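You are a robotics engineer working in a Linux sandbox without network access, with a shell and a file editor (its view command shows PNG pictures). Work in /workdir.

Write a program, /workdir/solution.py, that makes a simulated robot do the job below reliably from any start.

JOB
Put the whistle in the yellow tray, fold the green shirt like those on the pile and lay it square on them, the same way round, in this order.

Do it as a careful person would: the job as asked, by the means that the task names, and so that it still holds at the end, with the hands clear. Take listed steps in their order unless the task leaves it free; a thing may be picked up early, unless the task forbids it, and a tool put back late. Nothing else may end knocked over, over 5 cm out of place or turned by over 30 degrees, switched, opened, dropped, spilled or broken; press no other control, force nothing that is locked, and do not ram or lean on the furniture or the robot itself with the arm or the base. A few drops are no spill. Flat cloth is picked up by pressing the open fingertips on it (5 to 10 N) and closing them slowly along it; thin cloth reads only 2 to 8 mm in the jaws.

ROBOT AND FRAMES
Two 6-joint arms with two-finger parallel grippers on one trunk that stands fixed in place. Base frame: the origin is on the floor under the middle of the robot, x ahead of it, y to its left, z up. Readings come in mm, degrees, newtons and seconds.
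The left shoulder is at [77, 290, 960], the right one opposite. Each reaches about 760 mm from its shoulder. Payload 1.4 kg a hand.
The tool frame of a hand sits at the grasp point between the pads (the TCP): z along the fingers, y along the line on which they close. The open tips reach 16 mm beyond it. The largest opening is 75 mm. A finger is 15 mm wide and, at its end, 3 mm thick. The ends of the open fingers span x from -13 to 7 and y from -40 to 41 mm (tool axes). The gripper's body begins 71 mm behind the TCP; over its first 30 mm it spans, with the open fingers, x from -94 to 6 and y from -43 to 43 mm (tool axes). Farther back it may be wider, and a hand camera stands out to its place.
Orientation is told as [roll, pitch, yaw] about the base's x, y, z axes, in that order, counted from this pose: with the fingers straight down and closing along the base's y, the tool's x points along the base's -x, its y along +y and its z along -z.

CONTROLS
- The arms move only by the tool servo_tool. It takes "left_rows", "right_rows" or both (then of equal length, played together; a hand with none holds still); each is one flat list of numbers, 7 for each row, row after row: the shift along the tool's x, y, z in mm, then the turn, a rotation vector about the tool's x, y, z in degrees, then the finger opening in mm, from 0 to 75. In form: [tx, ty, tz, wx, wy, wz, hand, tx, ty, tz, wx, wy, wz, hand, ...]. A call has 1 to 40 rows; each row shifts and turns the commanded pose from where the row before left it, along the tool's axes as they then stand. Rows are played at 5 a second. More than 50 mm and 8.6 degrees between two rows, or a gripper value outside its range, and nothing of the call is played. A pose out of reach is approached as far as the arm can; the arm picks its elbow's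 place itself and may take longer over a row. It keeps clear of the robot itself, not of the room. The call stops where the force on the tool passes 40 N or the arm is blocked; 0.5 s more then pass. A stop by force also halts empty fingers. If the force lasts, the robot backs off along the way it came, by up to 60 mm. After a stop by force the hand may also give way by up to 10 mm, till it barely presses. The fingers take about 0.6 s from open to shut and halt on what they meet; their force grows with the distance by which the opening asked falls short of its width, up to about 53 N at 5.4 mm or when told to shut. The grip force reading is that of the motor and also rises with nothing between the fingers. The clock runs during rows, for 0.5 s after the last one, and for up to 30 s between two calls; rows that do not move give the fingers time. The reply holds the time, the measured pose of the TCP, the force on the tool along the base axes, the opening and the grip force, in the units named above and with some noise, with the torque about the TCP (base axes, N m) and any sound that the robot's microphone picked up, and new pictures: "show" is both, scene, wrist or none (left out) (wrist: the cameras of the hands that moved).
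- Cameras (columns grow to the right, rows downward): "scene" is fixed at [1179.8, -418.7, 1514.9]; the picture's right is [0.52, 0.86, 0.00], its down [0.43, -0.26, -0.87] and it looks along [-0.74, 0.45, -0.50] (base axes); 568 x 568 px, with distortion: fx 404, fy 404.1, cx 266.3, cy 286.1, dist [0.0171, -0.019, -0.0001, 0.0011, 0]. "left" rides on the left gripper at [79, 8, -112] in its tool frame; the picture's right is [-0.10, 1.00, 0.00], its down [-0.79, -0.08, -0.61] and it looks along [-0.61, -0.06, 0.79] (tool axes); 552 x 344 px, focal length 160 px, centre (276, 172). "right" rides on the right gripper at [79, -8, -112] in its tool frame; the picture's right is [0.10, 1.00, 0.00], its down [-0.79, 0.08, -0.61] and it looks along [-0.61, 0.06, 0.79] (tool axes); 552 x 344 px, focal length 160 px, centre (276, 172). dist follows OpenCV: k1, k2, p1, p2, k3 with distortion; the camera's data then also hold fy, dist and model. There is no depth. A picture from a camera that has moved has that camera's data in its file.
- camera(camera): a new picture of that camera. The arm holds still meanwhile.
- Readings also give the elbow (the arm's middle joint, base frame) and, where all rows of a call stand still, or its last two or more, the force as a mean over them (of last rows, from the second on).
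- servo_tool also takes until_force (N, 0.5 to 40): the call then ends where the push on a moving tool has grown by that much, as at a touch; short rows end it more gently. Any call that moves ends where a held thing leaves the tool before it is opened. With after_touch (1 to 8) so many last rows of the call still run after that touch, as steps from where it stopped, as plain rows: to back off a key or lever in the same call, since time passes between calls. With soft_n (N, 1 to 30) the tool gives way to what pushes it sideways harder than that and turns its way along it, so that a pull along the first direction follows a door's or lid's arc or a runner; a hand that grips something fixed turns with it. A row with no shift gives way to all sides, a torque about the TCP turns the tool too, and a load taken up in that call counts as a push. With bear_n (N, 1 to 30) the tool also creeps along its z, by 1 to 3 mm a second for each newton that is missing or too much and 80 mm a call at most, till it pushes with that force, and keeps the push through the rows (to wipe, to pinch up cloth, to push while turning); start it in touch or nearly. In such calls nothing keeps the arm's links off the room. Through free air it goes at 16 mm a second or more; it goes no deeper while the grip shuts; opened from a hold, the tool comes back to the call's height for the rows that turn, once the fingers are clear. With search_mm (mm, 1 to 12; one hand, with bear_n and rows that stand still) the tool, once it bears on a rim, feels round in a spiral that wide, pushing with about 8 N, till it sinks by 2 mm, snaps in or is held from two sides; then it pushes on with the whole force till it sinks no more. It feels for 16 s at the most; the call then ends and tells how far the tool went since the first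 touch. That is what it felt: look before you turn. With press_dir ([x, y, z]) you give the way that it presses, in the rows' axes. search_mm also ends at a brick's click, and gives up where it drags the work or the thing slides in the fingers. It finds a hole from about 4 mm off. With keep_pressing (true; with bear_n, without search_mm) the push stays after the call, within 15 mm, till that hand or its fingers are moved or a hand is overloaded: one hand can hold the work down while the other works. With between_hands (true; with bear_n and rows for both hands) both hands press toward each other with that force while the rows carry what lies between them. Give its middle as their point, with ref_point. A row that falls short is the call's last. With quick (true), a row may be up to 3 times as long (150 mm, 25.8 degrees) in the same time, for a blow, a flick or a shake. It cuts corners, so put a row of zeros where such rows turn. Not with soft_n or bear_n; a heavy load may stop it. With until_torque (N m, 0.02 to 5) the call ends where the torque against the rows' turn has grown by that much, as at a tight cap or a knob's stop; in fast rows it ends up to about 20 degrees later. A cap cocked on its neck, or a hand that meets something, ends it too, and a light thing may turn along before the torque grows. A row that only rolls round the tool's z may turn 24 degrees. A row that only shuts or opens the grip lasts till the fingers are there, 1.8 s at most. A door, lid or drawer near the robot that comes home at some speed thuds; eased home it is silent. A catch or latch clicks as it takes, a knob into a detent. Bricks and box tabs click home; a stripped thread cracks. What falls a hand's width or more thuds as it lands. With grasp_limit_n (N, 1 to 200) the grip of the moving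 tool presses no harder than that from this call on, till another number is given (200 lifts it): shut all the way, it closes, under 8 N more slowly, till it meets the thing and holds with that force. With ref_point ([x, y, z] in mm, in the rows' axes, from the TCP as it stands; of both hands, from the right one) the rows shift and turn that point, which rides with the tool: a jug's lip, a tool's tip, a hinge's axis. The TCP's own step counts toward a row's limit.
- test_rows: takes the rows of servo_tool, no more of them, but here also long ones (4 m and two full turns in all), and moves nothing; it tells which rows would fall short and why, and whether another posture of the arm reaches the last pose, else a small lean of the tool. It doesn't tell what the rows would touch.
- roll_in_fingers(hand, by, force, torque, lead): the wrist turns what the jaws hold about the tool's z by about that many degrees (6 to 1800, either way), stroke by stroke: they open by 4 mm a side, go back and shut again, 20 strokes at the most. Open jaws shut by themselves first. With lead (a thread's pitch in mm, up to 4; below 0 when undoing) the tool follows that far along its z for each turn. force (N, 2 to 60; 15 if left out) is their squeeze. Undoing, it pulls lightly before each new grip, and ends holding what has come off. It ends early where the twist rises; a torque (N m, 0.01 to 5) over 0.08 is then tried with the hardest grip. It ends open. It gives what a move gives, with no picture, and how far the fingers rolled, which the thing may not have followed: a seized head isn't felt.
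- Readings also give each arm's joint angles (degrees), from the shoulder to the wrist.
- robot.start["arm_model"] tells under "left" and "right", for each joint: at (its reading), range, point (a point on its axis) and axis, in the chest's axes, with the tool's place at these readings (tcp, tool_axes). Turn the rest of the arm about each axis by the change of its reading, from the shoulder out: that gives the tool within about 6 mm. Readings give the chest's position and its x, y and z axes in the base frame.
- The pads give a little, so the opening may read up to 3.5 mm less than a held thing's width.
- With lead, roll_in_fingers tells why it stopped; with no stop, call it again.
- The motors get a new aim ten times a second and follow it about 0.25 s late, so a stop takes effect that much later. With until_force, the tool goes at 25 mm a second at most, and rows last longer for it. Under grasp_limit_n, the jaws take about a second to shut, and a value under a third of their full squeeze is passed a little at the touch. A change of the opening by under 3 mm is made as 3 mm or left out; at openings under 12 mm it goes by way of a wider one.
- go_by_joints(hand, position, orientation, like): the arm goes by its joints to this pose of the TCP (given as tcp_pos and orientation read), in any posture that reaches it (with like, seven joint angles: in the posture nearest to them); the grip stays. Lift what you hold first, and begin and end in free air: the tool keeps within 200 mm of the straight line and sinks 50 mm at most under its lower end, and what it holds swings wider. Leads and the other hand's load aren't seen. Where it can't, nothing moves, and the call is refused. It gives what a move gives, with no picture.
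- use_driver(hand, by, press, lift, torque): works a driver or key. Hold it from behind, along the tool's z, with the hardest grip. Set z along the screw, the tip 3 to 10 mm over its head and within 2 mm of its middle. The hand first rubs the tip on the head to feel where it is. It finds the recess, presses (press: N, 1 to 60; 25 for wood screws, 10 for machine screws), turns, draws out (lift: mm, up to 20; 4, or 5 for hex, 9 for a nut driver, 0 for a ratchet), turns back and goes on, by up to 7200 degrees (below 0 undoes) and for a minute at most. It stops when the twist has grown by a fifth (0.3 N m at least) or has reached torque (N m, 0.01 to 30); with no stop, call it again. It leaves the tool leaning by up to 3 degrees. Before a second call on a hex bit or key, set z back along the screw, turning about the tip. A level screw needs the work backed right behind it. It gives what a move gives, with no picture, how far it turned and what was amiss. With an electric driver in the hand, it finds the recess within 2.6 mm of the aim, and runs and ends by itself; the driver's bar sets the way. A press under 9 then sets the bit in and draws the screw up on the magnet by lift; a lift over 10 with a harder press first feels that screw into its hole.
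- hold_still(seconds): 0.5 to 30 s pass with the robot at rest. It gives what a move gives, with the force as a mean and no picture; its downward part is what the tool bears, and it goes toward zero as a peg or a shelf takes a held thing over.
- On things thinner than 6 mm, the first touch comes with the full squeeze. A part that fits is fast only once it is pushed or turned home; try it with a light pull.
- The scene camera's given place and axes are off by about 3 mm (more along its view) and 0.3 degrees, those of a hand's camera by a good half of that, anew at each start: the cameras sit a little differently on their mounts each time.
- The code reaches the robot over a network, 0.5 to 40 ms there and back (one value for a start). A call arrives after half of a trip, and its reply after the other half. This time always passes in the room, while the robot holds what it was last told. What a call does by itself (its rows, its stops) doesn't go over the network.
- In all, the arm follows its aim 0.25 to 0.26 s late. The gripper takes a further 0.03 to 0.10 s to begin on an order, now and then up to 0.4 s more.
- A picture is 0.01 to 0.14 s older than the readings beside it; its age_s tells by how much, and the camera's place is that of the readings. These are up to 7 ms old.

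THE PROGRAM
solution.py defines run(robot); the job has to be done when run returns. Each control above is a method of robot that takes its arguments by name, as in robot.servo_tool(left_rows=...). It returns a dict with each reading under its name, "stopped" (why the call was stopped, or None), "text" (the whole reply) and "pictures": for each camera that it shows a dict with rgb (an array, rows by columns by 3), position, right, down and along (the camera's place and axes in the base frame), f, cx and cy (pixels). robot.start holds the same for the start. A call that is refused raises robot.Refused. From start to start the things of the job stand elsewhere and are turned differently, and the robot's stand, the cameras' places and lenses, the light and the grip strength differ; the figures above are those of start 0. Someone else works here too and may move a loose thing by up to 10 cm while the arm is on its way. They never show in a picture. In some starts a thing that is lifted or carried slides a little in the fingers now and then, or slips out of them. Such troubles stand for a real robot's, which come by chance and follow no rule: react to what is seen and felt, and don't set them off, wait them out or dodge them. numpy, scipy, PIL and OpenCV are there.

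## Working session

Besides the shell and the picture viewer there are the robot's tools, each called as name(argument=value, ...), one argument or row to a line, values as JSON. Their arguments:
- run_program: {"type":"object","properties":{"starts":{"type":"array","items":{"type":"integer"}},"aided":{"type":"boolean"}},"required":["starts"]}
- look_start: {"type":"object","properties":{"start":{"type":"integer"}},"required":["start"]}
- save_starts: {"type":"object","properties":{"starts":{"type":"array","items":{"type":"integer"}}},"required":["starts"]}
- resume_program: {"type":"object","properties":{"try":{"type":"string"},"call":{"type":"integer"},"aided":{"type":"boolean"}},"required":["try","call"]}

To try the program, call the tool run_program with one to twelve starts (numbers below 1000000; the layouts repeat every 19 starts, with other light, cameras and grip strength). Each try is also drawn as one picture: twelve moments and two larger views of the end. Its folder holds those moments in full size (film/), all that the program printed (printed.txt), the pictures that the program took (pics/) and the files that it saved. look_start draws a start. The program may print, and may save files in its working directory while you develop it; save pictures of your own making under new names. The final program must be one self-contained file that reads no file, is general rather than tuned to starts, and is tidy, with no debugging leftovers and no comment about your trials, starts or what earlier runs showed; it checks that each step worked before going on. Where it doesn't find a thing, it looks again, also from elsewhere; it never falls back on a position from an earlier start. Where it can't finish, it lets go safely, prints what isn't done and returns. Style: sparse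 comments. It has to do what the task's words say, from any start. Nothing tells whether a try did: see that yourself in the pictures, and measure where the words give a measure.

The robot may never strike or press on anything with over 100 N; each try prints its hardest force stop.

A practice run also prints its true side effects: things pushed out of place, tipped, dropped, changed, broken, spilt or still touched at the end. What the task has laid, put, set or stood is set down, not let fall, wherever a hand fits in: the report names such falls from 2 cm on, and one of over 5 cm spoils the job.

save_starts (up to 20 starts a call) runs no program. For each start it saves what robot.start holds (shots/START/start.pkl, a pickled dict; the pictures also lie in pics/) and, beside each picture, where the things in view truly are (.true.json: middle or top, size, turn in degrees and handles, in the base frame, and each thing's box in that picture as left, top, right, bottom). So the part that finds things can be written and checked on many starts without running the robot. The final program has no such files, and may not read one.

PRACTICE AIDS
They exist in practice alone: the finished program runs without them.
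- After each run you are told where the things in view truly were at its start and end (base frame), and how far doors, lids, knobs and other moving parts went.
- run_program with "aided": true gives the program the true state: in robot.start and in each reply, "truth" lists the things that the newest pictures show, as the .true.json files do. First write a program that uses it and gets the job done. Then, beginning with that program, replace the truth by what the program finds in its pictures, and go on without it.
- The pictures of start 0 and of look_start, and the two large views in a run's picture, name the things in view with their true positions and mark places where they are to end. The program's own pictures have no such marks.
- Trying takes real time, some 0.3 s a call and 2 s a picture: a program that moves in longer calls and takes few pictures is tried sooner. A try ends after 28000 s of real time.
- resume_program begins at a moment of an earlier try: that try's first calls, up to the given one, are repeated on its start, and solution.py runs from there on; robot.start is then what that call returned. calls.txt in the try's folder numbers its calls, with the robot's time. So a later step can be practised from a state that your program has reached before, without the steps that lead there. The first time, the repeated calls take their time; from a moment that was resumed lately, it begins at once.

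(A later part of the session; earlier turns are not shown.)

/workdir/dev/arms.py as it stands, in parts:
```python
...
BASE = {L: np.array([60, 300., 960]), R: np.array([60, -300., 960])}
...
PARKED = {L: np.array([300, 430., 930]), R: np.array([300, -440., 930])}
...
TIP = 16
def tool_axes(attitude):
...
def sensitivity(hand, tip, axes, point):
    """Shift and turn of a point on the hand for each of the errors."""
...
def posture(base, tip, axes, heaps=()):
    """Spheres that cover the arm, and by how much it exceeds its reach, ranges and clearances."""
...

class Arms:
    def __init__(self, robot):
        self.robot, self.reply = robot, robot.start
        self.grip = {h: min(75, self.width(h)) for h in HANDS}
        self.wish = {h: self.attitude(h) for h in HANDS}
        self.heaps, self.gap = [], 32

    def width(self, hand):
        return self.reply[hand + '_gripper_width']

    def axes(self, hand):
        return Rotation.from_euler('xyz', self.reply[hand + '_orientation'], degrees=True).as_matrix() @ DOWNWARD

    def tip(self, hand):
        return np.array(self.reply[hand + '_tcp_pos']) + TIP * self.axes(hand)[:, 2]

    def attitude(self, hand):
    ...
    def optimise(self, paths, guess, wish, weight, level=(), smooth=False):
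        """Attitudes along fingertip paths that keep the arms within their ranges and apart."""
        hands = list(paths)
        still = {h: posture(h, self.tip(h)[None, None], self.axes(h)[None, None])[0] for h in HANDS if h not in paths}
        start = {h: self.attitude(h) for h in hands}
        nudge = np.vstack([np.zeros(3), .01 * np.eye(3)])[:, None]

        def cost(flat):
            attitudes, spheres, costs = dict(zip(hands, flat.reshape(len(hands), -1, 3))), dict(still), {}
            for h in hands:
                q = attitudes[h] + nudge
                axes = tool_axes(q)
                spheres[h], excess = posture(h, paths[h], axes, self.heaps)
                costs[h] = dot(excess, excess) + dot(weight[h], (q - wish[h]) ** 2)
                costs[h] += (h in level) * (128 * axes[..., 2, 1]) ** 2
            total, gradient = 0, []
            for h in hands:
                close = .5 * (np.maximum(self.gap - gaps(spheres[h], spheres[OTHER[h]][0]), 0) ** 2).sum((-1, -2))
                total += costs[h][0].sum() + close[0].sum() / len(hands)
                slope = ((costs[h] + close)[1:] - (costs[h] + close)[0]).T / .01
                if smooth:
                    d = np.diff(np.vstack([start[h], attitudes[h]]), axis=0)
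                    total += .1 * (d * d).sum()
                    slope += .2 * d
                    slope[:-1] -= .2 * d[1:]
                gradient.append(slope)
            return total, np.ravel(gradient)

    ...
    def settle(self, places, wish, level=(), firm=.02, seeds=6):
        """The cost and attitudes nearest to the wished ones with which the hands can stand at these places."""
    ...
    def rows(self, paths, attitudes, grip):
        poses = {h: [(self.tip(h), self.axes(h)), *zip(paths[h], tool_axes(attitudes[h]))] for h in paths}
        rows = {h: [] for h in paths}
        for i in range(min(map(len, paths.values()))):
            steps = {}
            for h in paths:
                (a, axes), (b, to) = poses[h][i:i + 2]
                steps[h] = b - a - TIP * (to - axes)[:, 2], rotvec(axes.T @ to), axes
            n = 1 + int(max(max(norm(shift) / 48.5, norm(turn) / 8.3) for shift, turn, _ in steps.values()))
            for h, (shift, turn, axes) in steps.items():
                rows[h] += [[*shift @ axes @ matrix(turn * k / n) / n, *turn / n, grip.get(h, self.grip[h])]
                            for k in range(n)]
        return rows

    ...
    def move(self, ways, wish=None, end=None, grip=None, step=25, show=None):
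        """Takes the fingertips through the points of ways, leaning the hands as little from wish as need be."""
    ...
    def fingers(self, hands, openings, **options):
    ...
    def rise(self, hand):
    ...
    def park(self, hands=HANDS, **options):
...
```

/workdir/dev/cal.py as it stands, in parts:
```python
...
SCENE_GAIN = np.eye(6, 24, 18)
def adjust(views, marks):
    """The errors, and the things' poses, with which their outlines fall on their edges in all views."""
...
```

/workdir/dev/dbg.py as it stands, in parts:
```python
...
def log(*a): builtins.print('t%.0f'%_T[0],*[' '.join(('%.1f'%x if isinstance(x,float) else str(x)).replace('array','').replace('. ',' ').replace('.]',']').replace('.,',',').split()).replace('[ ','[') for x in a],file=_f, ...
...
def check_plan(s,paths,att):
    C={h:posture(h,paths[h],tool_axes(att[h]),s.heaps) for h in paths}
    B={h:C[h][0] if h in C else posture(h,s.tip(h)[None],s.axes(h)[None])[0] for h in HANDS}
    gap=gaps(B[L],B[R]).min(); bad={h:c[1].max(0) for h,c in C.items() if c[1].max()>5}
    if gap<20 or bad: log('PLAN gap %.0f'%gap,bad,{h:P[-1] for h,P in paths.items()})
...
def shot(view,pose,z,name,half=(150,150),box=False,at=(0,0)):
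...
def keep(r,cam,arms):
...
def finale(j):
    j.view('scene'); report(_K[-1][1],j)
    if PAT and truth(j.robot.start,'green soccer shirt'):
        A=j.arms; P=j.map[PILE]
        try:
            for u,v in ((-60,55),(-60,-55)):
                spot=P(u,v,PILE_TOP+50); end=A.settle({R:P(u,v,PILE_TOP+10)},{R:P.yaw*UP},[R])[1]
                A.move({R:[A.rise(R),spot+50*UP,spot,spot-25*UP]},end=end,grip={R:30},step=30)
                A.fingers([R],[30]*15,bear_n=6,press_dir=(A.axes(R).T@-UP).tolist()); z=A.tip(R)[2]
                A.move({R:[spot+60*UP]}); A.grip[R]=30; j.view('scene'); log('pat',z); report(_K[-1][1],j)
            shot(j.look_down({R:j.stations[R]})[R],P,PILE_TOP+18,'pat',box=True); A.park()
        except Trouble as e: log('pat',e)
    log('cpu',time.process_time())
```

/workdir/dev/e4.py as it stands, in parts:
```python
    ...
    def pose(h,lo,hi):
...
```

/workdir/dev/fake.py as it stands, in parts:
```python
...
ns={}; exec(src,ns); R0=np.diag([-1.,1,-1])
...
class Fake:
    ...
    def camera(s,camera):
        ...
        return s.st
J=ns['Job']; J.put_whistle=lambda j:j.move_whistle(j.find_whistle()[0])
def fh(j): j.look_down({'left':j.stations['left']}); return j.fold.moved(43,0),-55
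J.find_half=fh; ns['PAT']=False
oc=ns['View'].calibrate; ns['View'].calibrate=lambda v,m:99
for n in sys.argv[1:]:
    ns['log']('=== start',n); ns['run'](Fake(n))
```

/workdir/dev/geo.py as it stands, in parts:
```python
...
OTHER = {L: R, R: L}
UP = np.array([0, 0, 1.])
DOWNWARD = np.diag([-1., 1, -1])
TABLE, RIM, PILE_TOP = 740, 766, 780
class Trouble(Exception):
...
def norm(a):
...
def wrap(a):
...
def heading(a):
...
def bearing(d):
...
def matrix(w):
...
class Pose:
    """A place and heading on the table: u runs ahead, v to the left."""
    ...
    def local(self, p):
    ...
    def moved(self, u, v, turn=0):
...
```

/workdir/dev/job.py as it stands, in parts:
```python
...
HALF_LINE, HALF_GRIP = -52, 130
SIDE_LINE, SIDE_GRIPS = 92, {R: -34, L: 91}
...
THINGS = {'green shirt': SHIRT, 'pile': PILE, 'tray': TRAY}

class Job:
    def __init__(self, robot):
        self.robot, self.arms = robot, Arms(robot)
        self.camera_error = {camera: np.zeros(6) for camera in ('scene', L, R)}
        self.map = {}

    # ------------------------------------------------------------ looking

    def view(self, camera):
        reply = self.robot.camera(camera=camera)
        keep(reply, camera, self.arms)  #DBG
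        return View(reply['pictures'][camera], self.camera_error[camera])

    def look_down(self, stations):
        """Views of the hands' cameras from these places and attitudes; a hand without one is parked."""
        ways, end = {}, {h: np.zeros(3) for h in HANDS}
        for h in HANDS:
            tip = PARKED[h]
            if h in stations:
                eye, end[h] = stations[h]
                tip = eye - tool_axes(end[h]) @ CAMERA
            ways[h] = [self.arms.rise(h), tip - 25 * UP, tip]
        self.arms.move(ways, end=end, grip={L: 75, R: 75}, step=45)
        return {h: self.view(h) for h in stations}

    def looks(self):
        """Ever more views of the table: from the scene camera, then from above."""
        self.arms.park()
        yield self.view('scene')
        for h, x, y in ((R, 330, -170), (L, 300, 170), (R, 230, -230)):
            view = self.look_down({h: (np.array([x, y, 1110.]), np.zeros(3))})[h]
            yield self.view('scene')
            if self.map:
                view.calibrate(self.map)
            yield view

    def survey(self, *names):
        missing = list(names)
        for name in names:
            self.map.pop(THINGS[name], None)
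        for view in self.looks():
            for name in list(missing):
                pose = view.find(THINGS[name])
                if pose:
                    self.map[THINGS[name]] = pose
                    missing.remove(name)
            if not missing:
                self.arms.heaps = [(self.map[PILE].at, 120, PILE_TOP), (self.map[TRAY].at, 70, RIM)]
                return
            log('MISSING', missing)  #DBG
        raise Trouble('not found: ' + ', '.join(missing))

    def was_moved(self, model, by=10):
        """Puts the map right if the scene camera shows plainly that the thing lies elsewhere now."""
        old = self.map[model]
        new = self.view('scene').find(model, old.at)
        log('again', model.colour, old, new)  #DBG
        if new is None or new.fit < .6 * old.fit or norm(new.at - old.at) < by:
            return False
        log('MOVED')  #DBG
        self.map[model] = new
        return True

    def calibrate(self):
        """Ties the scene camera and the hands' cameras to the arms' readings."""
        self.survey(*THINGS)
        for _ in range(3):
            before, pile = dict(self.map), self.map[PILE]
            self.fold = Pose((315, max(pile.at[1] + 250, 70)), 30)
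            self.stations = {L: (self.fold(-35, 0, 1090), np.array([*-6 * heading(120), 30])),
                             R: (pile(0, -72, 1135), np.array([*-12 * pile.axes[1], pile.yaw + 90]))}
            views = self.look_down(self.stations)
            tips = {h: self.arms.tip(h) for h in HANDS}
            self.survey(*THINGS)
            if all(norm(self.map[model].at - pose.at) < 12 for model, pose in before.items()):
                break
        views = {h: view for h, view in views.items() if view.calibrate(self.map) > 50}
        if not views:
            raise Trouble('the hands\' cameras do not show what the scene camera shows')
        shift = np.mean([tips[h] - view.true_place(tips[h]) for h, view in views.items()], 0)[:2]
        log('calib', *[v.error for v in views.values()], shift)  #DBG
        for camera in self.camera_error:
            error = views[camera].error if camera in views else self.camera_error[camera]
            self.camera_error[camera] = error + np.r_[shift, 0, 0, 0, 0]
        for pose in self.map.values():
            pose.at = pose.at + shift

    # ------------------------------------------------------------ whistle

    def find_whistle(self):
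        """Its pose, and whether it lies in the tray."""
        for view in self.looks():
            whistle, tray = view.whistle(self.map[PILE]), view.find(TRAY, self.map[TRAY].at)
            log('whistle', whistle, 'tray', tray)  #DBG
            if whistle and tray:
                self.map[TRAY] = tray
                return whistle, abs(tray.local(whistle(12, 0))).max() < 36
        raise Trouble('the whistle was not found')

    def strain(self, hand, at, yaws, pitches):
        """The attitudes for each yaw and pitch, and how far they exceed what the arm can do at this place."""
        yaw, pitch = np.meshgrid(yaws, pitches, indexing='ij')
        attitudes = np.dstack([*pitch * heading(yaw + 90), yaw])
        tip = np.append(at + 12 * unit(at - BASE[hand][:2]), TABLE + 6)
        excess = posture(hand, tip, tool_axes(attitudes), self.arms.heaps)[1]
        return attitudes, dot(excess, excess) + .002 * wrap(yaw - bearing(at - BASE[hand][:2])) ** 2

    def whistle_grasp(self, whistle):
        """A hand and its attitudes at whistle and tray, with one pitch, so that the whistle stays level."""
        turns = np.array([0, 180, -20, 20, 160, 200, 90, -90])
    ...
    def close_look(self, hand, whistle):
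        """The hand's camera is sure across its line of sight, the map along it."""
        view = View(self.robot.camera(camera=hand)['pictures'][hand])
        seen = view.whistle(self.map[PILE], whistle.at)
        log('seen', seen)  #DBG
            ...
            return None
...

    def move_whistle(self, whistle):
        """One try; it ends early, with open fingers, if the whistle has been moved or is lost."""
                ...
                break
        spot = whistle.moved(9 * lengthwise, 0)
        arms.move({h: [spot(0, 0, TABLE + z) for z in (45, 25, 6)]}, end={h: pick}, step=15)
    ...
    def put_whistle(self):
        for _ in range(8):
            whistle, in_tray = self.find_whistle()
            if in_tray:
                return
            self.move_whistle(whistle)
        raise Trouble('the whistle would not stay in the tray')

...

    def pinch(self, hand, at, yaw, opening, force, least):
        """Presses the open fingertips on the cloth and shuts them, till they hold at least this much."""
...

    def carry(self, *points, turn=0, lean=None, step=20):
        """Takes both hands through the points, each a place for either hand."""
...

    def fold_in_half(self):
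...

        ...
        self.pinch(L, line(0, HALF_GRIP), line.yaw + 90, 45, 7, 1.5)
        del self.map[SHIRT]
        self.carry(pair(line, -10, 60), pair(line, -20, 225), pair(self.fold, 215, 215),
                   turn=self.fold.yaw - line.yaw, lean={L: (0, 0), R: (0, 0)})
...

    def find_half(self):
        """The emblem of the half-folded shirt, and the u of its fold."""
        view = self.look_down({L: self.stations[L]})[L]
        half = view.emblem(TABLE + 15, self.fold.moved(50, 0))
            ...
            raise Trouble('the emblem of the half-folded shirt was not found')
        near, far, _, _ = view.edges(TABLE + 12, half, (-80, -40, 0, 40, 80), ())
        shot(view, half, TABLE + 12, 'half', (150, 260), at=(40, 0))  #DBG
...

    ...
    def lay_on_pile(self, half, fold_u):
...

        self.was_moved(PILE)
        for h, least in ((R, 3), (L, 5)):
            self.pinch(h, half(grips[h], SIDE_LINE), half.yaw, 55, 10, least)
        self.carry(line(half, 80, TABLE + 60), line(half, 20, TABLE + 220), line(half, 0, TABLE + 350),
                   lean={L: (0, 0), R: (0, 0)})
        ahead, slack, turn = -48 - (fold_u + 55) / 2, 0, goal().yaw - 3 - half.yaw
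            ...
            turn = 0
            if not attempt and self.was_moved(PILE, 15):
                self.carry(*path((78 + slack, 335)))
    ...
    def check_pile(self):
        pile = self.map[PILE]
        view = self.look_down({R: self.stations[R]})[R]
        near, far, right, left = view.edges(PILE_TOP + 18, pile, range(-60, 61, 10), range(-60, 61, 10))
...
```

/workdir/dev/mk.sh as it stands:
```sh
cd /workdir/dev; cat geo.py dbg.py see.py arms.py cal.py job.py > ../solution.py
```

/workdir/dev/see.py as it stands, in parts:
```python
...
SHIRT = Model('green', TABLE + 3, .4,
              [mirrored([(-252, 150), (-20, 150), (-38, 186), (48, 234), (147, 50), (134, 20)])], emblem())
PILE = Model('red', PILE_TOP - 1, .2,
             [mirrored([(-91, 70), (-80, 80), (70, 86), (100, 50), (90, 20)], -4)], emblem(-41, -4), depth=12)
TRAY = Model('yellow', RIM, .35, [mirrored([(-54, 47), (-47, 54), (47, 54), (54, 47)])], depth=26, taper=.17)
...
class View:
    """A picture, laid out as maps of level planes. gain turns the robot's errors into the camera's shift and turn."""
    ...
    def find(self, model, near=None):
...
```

```bash
cd /workdir/dev
python - <<'EOF'
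s=open('arms.py').read()
def rep(a,b,n=1):
    global s
    assert s.count(a)>=1,a
    if n==1: assert s.count(a)==1,a
    s=s.replace(a,b)
rep('''class Arms:
    def __init__(self, robot):
        self.robot, self.reply = robot, robot.start
''','''class Arms:
    """Plans in true places, which are the readings put right by the errors."""

    def __init__(self, robot):
        self.robot, self.reply, self.errors = robot, robot.start, np.zeros(24)
''')
rep('''    def axes(self, hand):
        return Rotation.from_euler('xyz', self.reply[hand + '_orientation'], degrees=True).as_matrix() @ DOWNWARD

    def tip(self, hand):
        return np.array(self.reply[hand + '_tcp_pos']) + TIP * self.axes(hand)[:, 2]
''','''    def base(self, hand):
        return BASE[hand] + self.errors[9 * HANDS.index(hand):][6:9]

    def reading(self, hand):
        axes = Rotation.from_euler('xyz', self.reply[hand + '_orientation'], degrees=True).as_matrix() @ DOWNWARD
        return self.reply[hand + '_tcp_pos'] + TIP * axes[:, 2], axes

    def error(self, hand, tip, axes):
        shift, turn = np.split(sensitivity(hand, tip, axes, tip) @ self.errors, 2)
        return shift, matrix(turn)

    def as_read(self, hand, tip, axes):
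        reading = tip, axes
        for _ in range(3):
            shift, turn = self.error(hand, *reading)
            reading = tip - shift, turn.T @ axes
        return reading

    def tip(self, hand):
        reading = self.reading(hand)
        return reading[0] + self.error(hand, *reading)[0]

    def axes(self, hand):
        reading = self.reading(hand)
        return self.error(hand, *reading)[1] @ reading[1]
''')
rep('''        still = {h: posture(h, self.tip(h)[None, None], self.axes(h)[None, None])[0] for h in HANDS if h not in paths}
''','''        still = {h: posture(self.base(h), self.tip(h)[None, None], self.axes(h)[None, None])[0]
                 for h in HANDS if h not in paths}
''')
rep("posture(h, paths[h], axes, self.heaps)","posture(self.base(h), paths[h], axes, self.heaps)")
rep('''        poses = {h: [(self.tip(h), self.axes(h)), *zip(paths[h], tool_axes(attitudes[h]))] for h in paths}
''','''        poses = {h: [self.reading(h)] + [self.as_read(h, *pose) for pose in zip(paths[h], tool_axes(attitudes[h]))]
                 for h in paths}
''')
open('arms.py','w').write(s)

s=open('dbg.py').read()
rep("posture(h,paths[h]","posture(s.base(h),paths[h]"); rep("posture(h,s.tip","posture(s.base(h),s.tip")
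rep("shot(j.look_down({R:j.stations[R]})[R],","shot(j.look_at_pile(),")
open('dbg.py','w').write(s)

s=open('job.py').read()
a=s.index('class Job:'); b=s.index('    def strain(')
s=s[:a]+'''class Job:
    def __init__(self, robot):
        self.robot, self.arms = robot, Arms(robot)
        self.map, self.fold = {}, None

    # ------------------------------------------------------------ looking

    def view(self, camera):
        reply = self.robot.camera(camera=camera)
        keep(reply, camera, self.arms)  #DBG
        picture, gain = reply['pictures'][camera], SCENE_GAIN
        if camera in HANDS:
            gain = sensitivity(camera, *self.arms.reading(camera), picture['position'])
        return View(picture, gain, self.arms.errors)

    def look_from(self, hand, tip, wish):
        """The view of this hand's camera, with the other hand parked."""
        places = {**PARKED, hand: np.array(tip, float)}
        end = self.arms.settle(places, {hand: np.array(wish, float), OTHER[hand]: np.zeros(3)})[1]
        self.arms.move({h: [self.arms.rise(h), p - 20 * UP, p] for h, p in places.items()},
                       end=end, grip={L: 75, R: 75}, step=45)
        return self.view(hand)

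    def look_at_fold(self):
        return self.look_from(L, self.fold(57, 0, 970), (*-6 * heading(self.fold.yaw + 90), self.fold.yaw))

    def look_at_pile(self):
        pile = self.map[PILE]
        return self.look_from(R, pile(26, 7, 1010), (*-12 * pile.axes[1], pile.yaw + 90))

    def looks(self):
        """Ever more views of the table: from the scene camera, then from above."""
        self.arms.park()
        yield self.view('scene')
        for h, x, y in ((R, 400, -170), (L, 380, 170), (R, 310, -230)):
            view = self.look_from(h, (x, y, 980), (0, 0, 0))
            yield self.view('scene')
            yield view

    def survey(self):
        """Maps the shirt, the pile and the tray; gives the last view."""
        found = {}
        for view in self.looks():
            for model in THINGS.values():
                found[model] = found.get(model) or view.find(model)
            missing = [name for name, model in THINGS.items() if not found[model]]
            if not missing:
                self.map = found
                self.arms.heaps = [(found[PILE].at, 120, PILE_TOP), (found[TRAY].at, 70, RIM)]
                return view
            log('MISSING', missing)  #DBG
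        raise Trouble('not found: ' + ', '.join(missing))

    def was_moved(self, model):
        """Puts the map right if the scene camera shows plainly that the thing lies elsewhere now."""
        old = self.map[model]
        new = self.view('scene').find(model, old.at)
        log('again', model.colour, old, new)  #DBG
        if new is None or new.fit < .6 * old.fit or norm(new.at - old.at) < 15:
            return False
        log('MOVED')  #DBG
        self.map[model] = new
        return True

    def calibrate(self):
        """Looks at the things with all cameras, to find where they and the hands truly are."""
        self.survey()
        for _ in range(3):
            before, pile, shirt = dict(self.map), self.map[PILE], self.map[SHIRT]
            self.fold = Pose((315, max(pile.at[1] + 250, 70)), 30)
            views = [self.look_at_pile(), self.look_from(R, (300, shirt.at[1] - 40, 900), (10, -10, 50)),
                     self.look_at_fold(), self.look_from(L, pile(50, 90, 950), (-35, 0, 0))]
            views.append(self.survey())
            if all(norm(self.map[model].at - pose.at) < 12 for model, pose in before.items()):
                errors, poses, agreeing = adjust(views, self.map)
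                log('calib', errors * 10, *map(int, agreeing))  #DBG
                if min(sum(agreeing[:2]), sum(agreeing[2:4])) > 100:
                    self.arms.errors, self.map = errors, poses
                    return
        raise Trouble('the cameras do not agree on where things are')

    # ------------------------------------------------------------ whistle

    def find_whistle(self):
        for view in self.looks():
            whistle = view.whistle(self.map[PILE])
            log('whistle', whistle)  #DBG
            if whistle:
                return whistle
        raise Trouble('the whistle was not found')

    def whistle_in_tray(self):
        tray = self.map[TRAY]
        hand = min(HANDS, key=lambda h: norm(tray.at - BASE[h][:2]))
        yaw = bearing(tray.at - BASE[hand][:2])
        view = self.look_from(hand, Pose(tray.at, yaw)(30, 0, 920), (0, 0, yaw))
        tray, whistle = view.find(TRAY, tray.at) or tray, view.whistle(self.map[PILE], tray.at)
        shot(view, tray, TABLE + 14, 'tray', (90, 90))  #DBG
        log('in tray?', self.map[TRAY], tray, whistle and [tray.local(whistle(u, 0)) for u in (-8, 30)])  #DBG
        self.map[TRAY] = tray
        return whistle is not None and all(abs(tray.local(whistle(u, 0))).max() < 48 for u in (-8, 30))

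'''+s[b:]
rep("posture(hand, tip, tool_axes(attitudes)","posture(self.arms.base(hand), tip, tool_axes(attitudes)")
rep("view = View(self.robot.camera(camera=hand)['pictures'][hand])","view = self.view(hand)")
rep("    def move_whistle(self, whistle):","    def move_whistle(self, whistle, along):")
rep("spot = whistle.moved(9 * lengthwise, 0)","spot = whistle.moved(9 if lengthwise else along, 0)")
rep('''        for _ in range(8):
            whistle, in_tray = self.find_whistle()
            if in_tray:
                return
            self.move_whistle(whistle)
''','''        for along in (4, 4, 9, 0, 6, -3, 12, 3):
            self.move_whistle(self.find_whistle(), along)
            if self.whistle_in_tray():
                return
''')
a=s.index('    def pinch('); b=s.index('    def carry(')
s=s[:a]+'''    def hover(self, hand, at, yaw, opening):
        """Brings the hand over this place, with both fingertips equally high and the other hand out of its way."""
        arms, other = self.arms, OTHER[hand]
        spot = np.append(at, TABLE + 3)
        places, wish = {hand: spot}, dict(arms.wish)
        if arms.grip[other] == 0:
            places[other] = np.append(arms.tip(other)[:2], TABLE + 16)
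        else:
            places[other] = np.array([340, 1.45 * BASE[other][1], 920])
        options = [arms.settle(places, {**wish, hand: a * UP}, [hand])
                   for a in (wrap(yaw), wrap(yaw + 180)) if abs(wrap(a - bearing(at - BASE[hand][:2]))) < 140]
        arms.move({hand: [spot + 110 * UP, spot + 45 * UP], other: [places[other]] * 2},
                  end=min(options, key=lambda o: o[0])[1], grip={hand: opening}, step=40)
        arms.wish[other] = wish[other]

    def pinch(self, hand, at, force, least):
        """Presses the open fingertips on the cloth below and shuts them, till they hold at least this much."""
        arms, spot = self.arms, np.append(at, TABLE + 3)
        level, opening = arms.wish[hand], arms.grip[hand]
        for attempt, roll in enumerate((0, 0, 5, -5)):
            if attempt:
                opening, force = opening + 4, force + 1
                arms.fingers([hand], [opening] * 3)
            arms.move({hand: [spot + 25 * UP, spot + 10 * UP]}, end={hand: level + np.append(roll * heading(level[2]), 0)})
            down = (arms.axes(hand).T @ -UP).tolist()
            arms.fingers([hand], [opening] * (8 + 4 * attempt), bear_n=force, press_dir=down)
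            arms.fingers([hand], [*range(opening - 4, 11, -4), 0, 0, 0], bear_n=force, press_dir=down)
            arms.fingers([hand], [0])
            log('pinch', hand, arms.tip(hand) - spot, arms.attitude(hand), 'w', arms.width(hand))  #DBG
            if arms.width(hand) > (least if attempt < 2 else 1):
                return
        raise Trouble('the fingers did not get hold of the shirt')

'''+s[b:]
a=s.index("        self.survey(*THINGS)\n        for attempt in range(3):"); b=s.index("        del self.map[SHIRT]")
s=s[:a]+'''        for _ in range(3):
            line = self.map[SHIRT].moved(HALF_LINE, 0)
            self.hover(R, line(0, -HALF_GRIP), line.yaw + 90, 45)
            if not (self.was_moved(SHIRT) or self.was_moved(PILE)):
                break
            self.calibrate()
        else:
            raise Trouble('the shirt or the pile keeps being moved')
        self.pinch(R, line(0, -HALF_GRIP), 7, 1.5)
        self.hover(L, line(0, HALF_GRIP), line.yaw + 90, 45)
        self.pinch(L, line(0, HALF_GRIP), 7, 1.5)
'''+s[b:]
rep("        del self.map[SHIRT]\n","")
rep("view = self.look_down({L: self.stations[L]})[L]","view = self.look_at_fold()")
rep("(-80, -40, 0, 40, 80), ())","(-80, -40, 0, 40, 80), (0,))")
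rep('''        self.was_moved(PILE)
        for h, least in ((R, 3), (L, 5)):
            self.pinch(h, half(grips[h], SIDE_LINE), half.yaw, 55, 10, least)
''','''        for h, least in ((R, 3), (L, 5)):
            self.hover(h, half(grips[h], SIDE_LINE), half.yaw, 55)
            self.pinch(h, half(grips[h], SIDE_LINE), 10, least)
''')
rep("self.was_moved(PILE, 15)","self.was_moved(PILE)")
rep("view = self.look_down({R: self.stations[R]})[R]","view = self.look_at_pile()")
open('job.py','w').write(s)

s=open('fake.py').read()
rep("J.put_whistle=lambda j:j.move_whistle(j.find_whistle()[0])","J.put_whistle=lambda j:(j.move_whistle(j.find_whistle(),4),j.whistle_in_tray())")
rep("def fh(j): j.look_down({'left':j.stations['left']}); return j.fold.moved(43,0),-55","ofh=J.find_half\ndef fh(j):\n    try: ofh(j)\n    except ns['Trouble'] as e: ns['log']('fh',e)\n    return j.fold.moved(43,0),-55")
rep("oc=ns['View'].calibrate; ns['View'].calibrate=lambda v,m:99\n","oa=ns['adjust']\ndef adj(v,m):\n    e,p,a=oa(v,m); rg=np.random.default_rng(1); e=rg.normal(0,1,24)*ns['SPREAD']; e[18:]=0\n    for i,h in enumerate(('left','right')):\n        P=ns['BASE'][h]+[300,0,-30]; e[9*i+6:9*i+9]-=(ns['sensitivity'](h,P,R0,P)@e)[:3]\n    return e*float(os.environ.get('ERR',0)),m,a\nns['adjust']=adj\n")
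open('fake.py','w').write(s)
EOF
sh mk.sh; time python fake.py 0 5; cat /tmp/fake/log.txt
```

```text
Not done: fold the green shirt and lay it square on the pile (its edges are not within 25 mm of the pile's)
Not done: fold the green shirt and lay it square on the pile (its edges are not within 25 mm of the pile's)
t0 === start 0
t18 calib [0 0 0 -0 0 0 -0 -0 0 0 0 0 -0 -0 -0 -0 0 0 0 0 0 0 0 0] 230 144 192 138 189
t18 map (468 232 -4d f0.76) (308 -142 4d f0.47) (582 -226 3d f0.93)
t18 map-truth [6 -1] [7 5]
t19 whistle (587 -121 -160d f0.84)
t19 grasp 10.0 right [7 -21 20] [8 -21 20] False
t22 seen (574 -122 -160d f0.83)
t25 grasped [576 -120 746] 22
t27 again yellow (582 -226 3d f0.93) (582 -226 3d f0.93)
t28 placed [590 -223 751] 22
t33 in tray? (582 -226 3d f0.93) (566 -224 4d f0.41) [([26, 103]), ([-11, 92])]
t36 again green (468 232 -4d f0.76) (468 232 -4d f0.76)
t36 again red (308 -142 4d f0.47) (308 -142 4d f0.47)
t43 pinch right [0 0 10] [15 -2 84] w 6
t53 pinch left [0 0 10] [0 -0 85] w 6
t63 release 6 6
t71 half (464 224 -3d f0.54) [-232 -243 -243 -241 -241] [126 135 128 142 124]
t71 fh the shirt did not fold in half
t82 pinch right [0 0 10] [11 -11 45] w 6
t91 pinch left [0 0 10] [-9 16 29] w 6
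t98 again red (308 -142 4d f0.47) (308 -142 4d f0.47)
t108 edges [0 0 0 0] [0 0 0 0] [0 205 201 195]
t108 lay 0 [0 0] 6 6
t108 TRUTH corners [-31 554] [-80 257] [209 129] [284 583] neck [324 343] top 749.0
t123 edges [0 0 0 0] [0 0 0 0] [0 205 201 195]
t123 lay 1 [0 0] 6 6
t123 TRUTH corners [-31 554] [-80 257] [209 129] [284 583] neck [324 343] top 749.0
t129 end [0 184] [0 300] [0 115] None
t129 NOT DONE its edges are not within 25 mm of the pile's
t134 TRUTH corners [-31 554] [-80 257] [209 129] [284 583] neck [324 343] top 749.0
t134 cpu 32.1
t134 === start 5
t17 calib [0 0 0 -0 0 0 -0 -0 0 0 0 0 -0 -0 -0 -0 0 0 0 0 0 0 0 0] 251 139 180 107 172
t17 map (450 182 -1d f0.70) (302 -190 -6d f0.49) (556 -252 5d f0.95)
t17 map-truth [3 -10] [3 -3]
t18 whistle (590 -102 -81d f0.80)
t18 grasp 79.5 right [37 -7 79] [29 -24 50] False
t21 seen (585 -109 -80d f0.78)
t24 grasped [587 -107 746] 22
t27 again yellow (556 -252 5d f0.95) (556 -252 5d f0.95)
t28 placed [559 -244 751] 22
t34 in tray? (556 -252 5d f0.95) (540 -246 5d f0.57) None
t38 again green (450 182 -1d f0.70) (450 182 -1d f0.70)
t38 again red (302 -190 -6d f0.49) (302 -190 -6d f0.49)
t44 pinch right [-0 0 10] [2 -0 89] w 6
t54 pinch left [0 0 10] [0 -0 89] w 6
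t63 release 6 6
t72 half (446 176 -2d f0.58) [-207 -229 -242 -242 -243] [125 138 126 135 121]
t72 fh the shirt did not fold in half
t83 pinch right [0 -0 10] [4 -6 34] w 6
t83 PLAN gap 17 {} {'left': ([385, 217, 788]), 'right': ([277, 154, 756])}
t92 pinch left [-0 -0 10] [-13 22 30] w 6
t99 again red (302 -190 -6d f0.49) (302 -190 -6d f0.49)
t109 edges [0 0 0 0] [0 0 0 0] [166 169 173 176]
t109 lay 0 [0 0] 6 6
t109 TRUTH corners [142 626] [-156 521] [-130 221] [182 168] neck [241 404] top 749.0
t124 edges [0 0 0 0] [0 0 0 0] [166 169 173 176]
t124 lay 1 [0 0] 6 6
t124 TRUTH corners [142 626] [-156 521] [-130 221] [182 168] neck [241 404] top 749.0
t130 end [0 176] [0 300] [0 124] None
t130 NOT DONE its edges are not within 25 mm of the pile's
t135 TRUTH corners [142 626] [-156 521] [-130 221] [182 168] neck [241 404] top 749.0
t135 cpu 64.8
real	0m43.571s
user	1m1.910s
sys	0m2.993s
```

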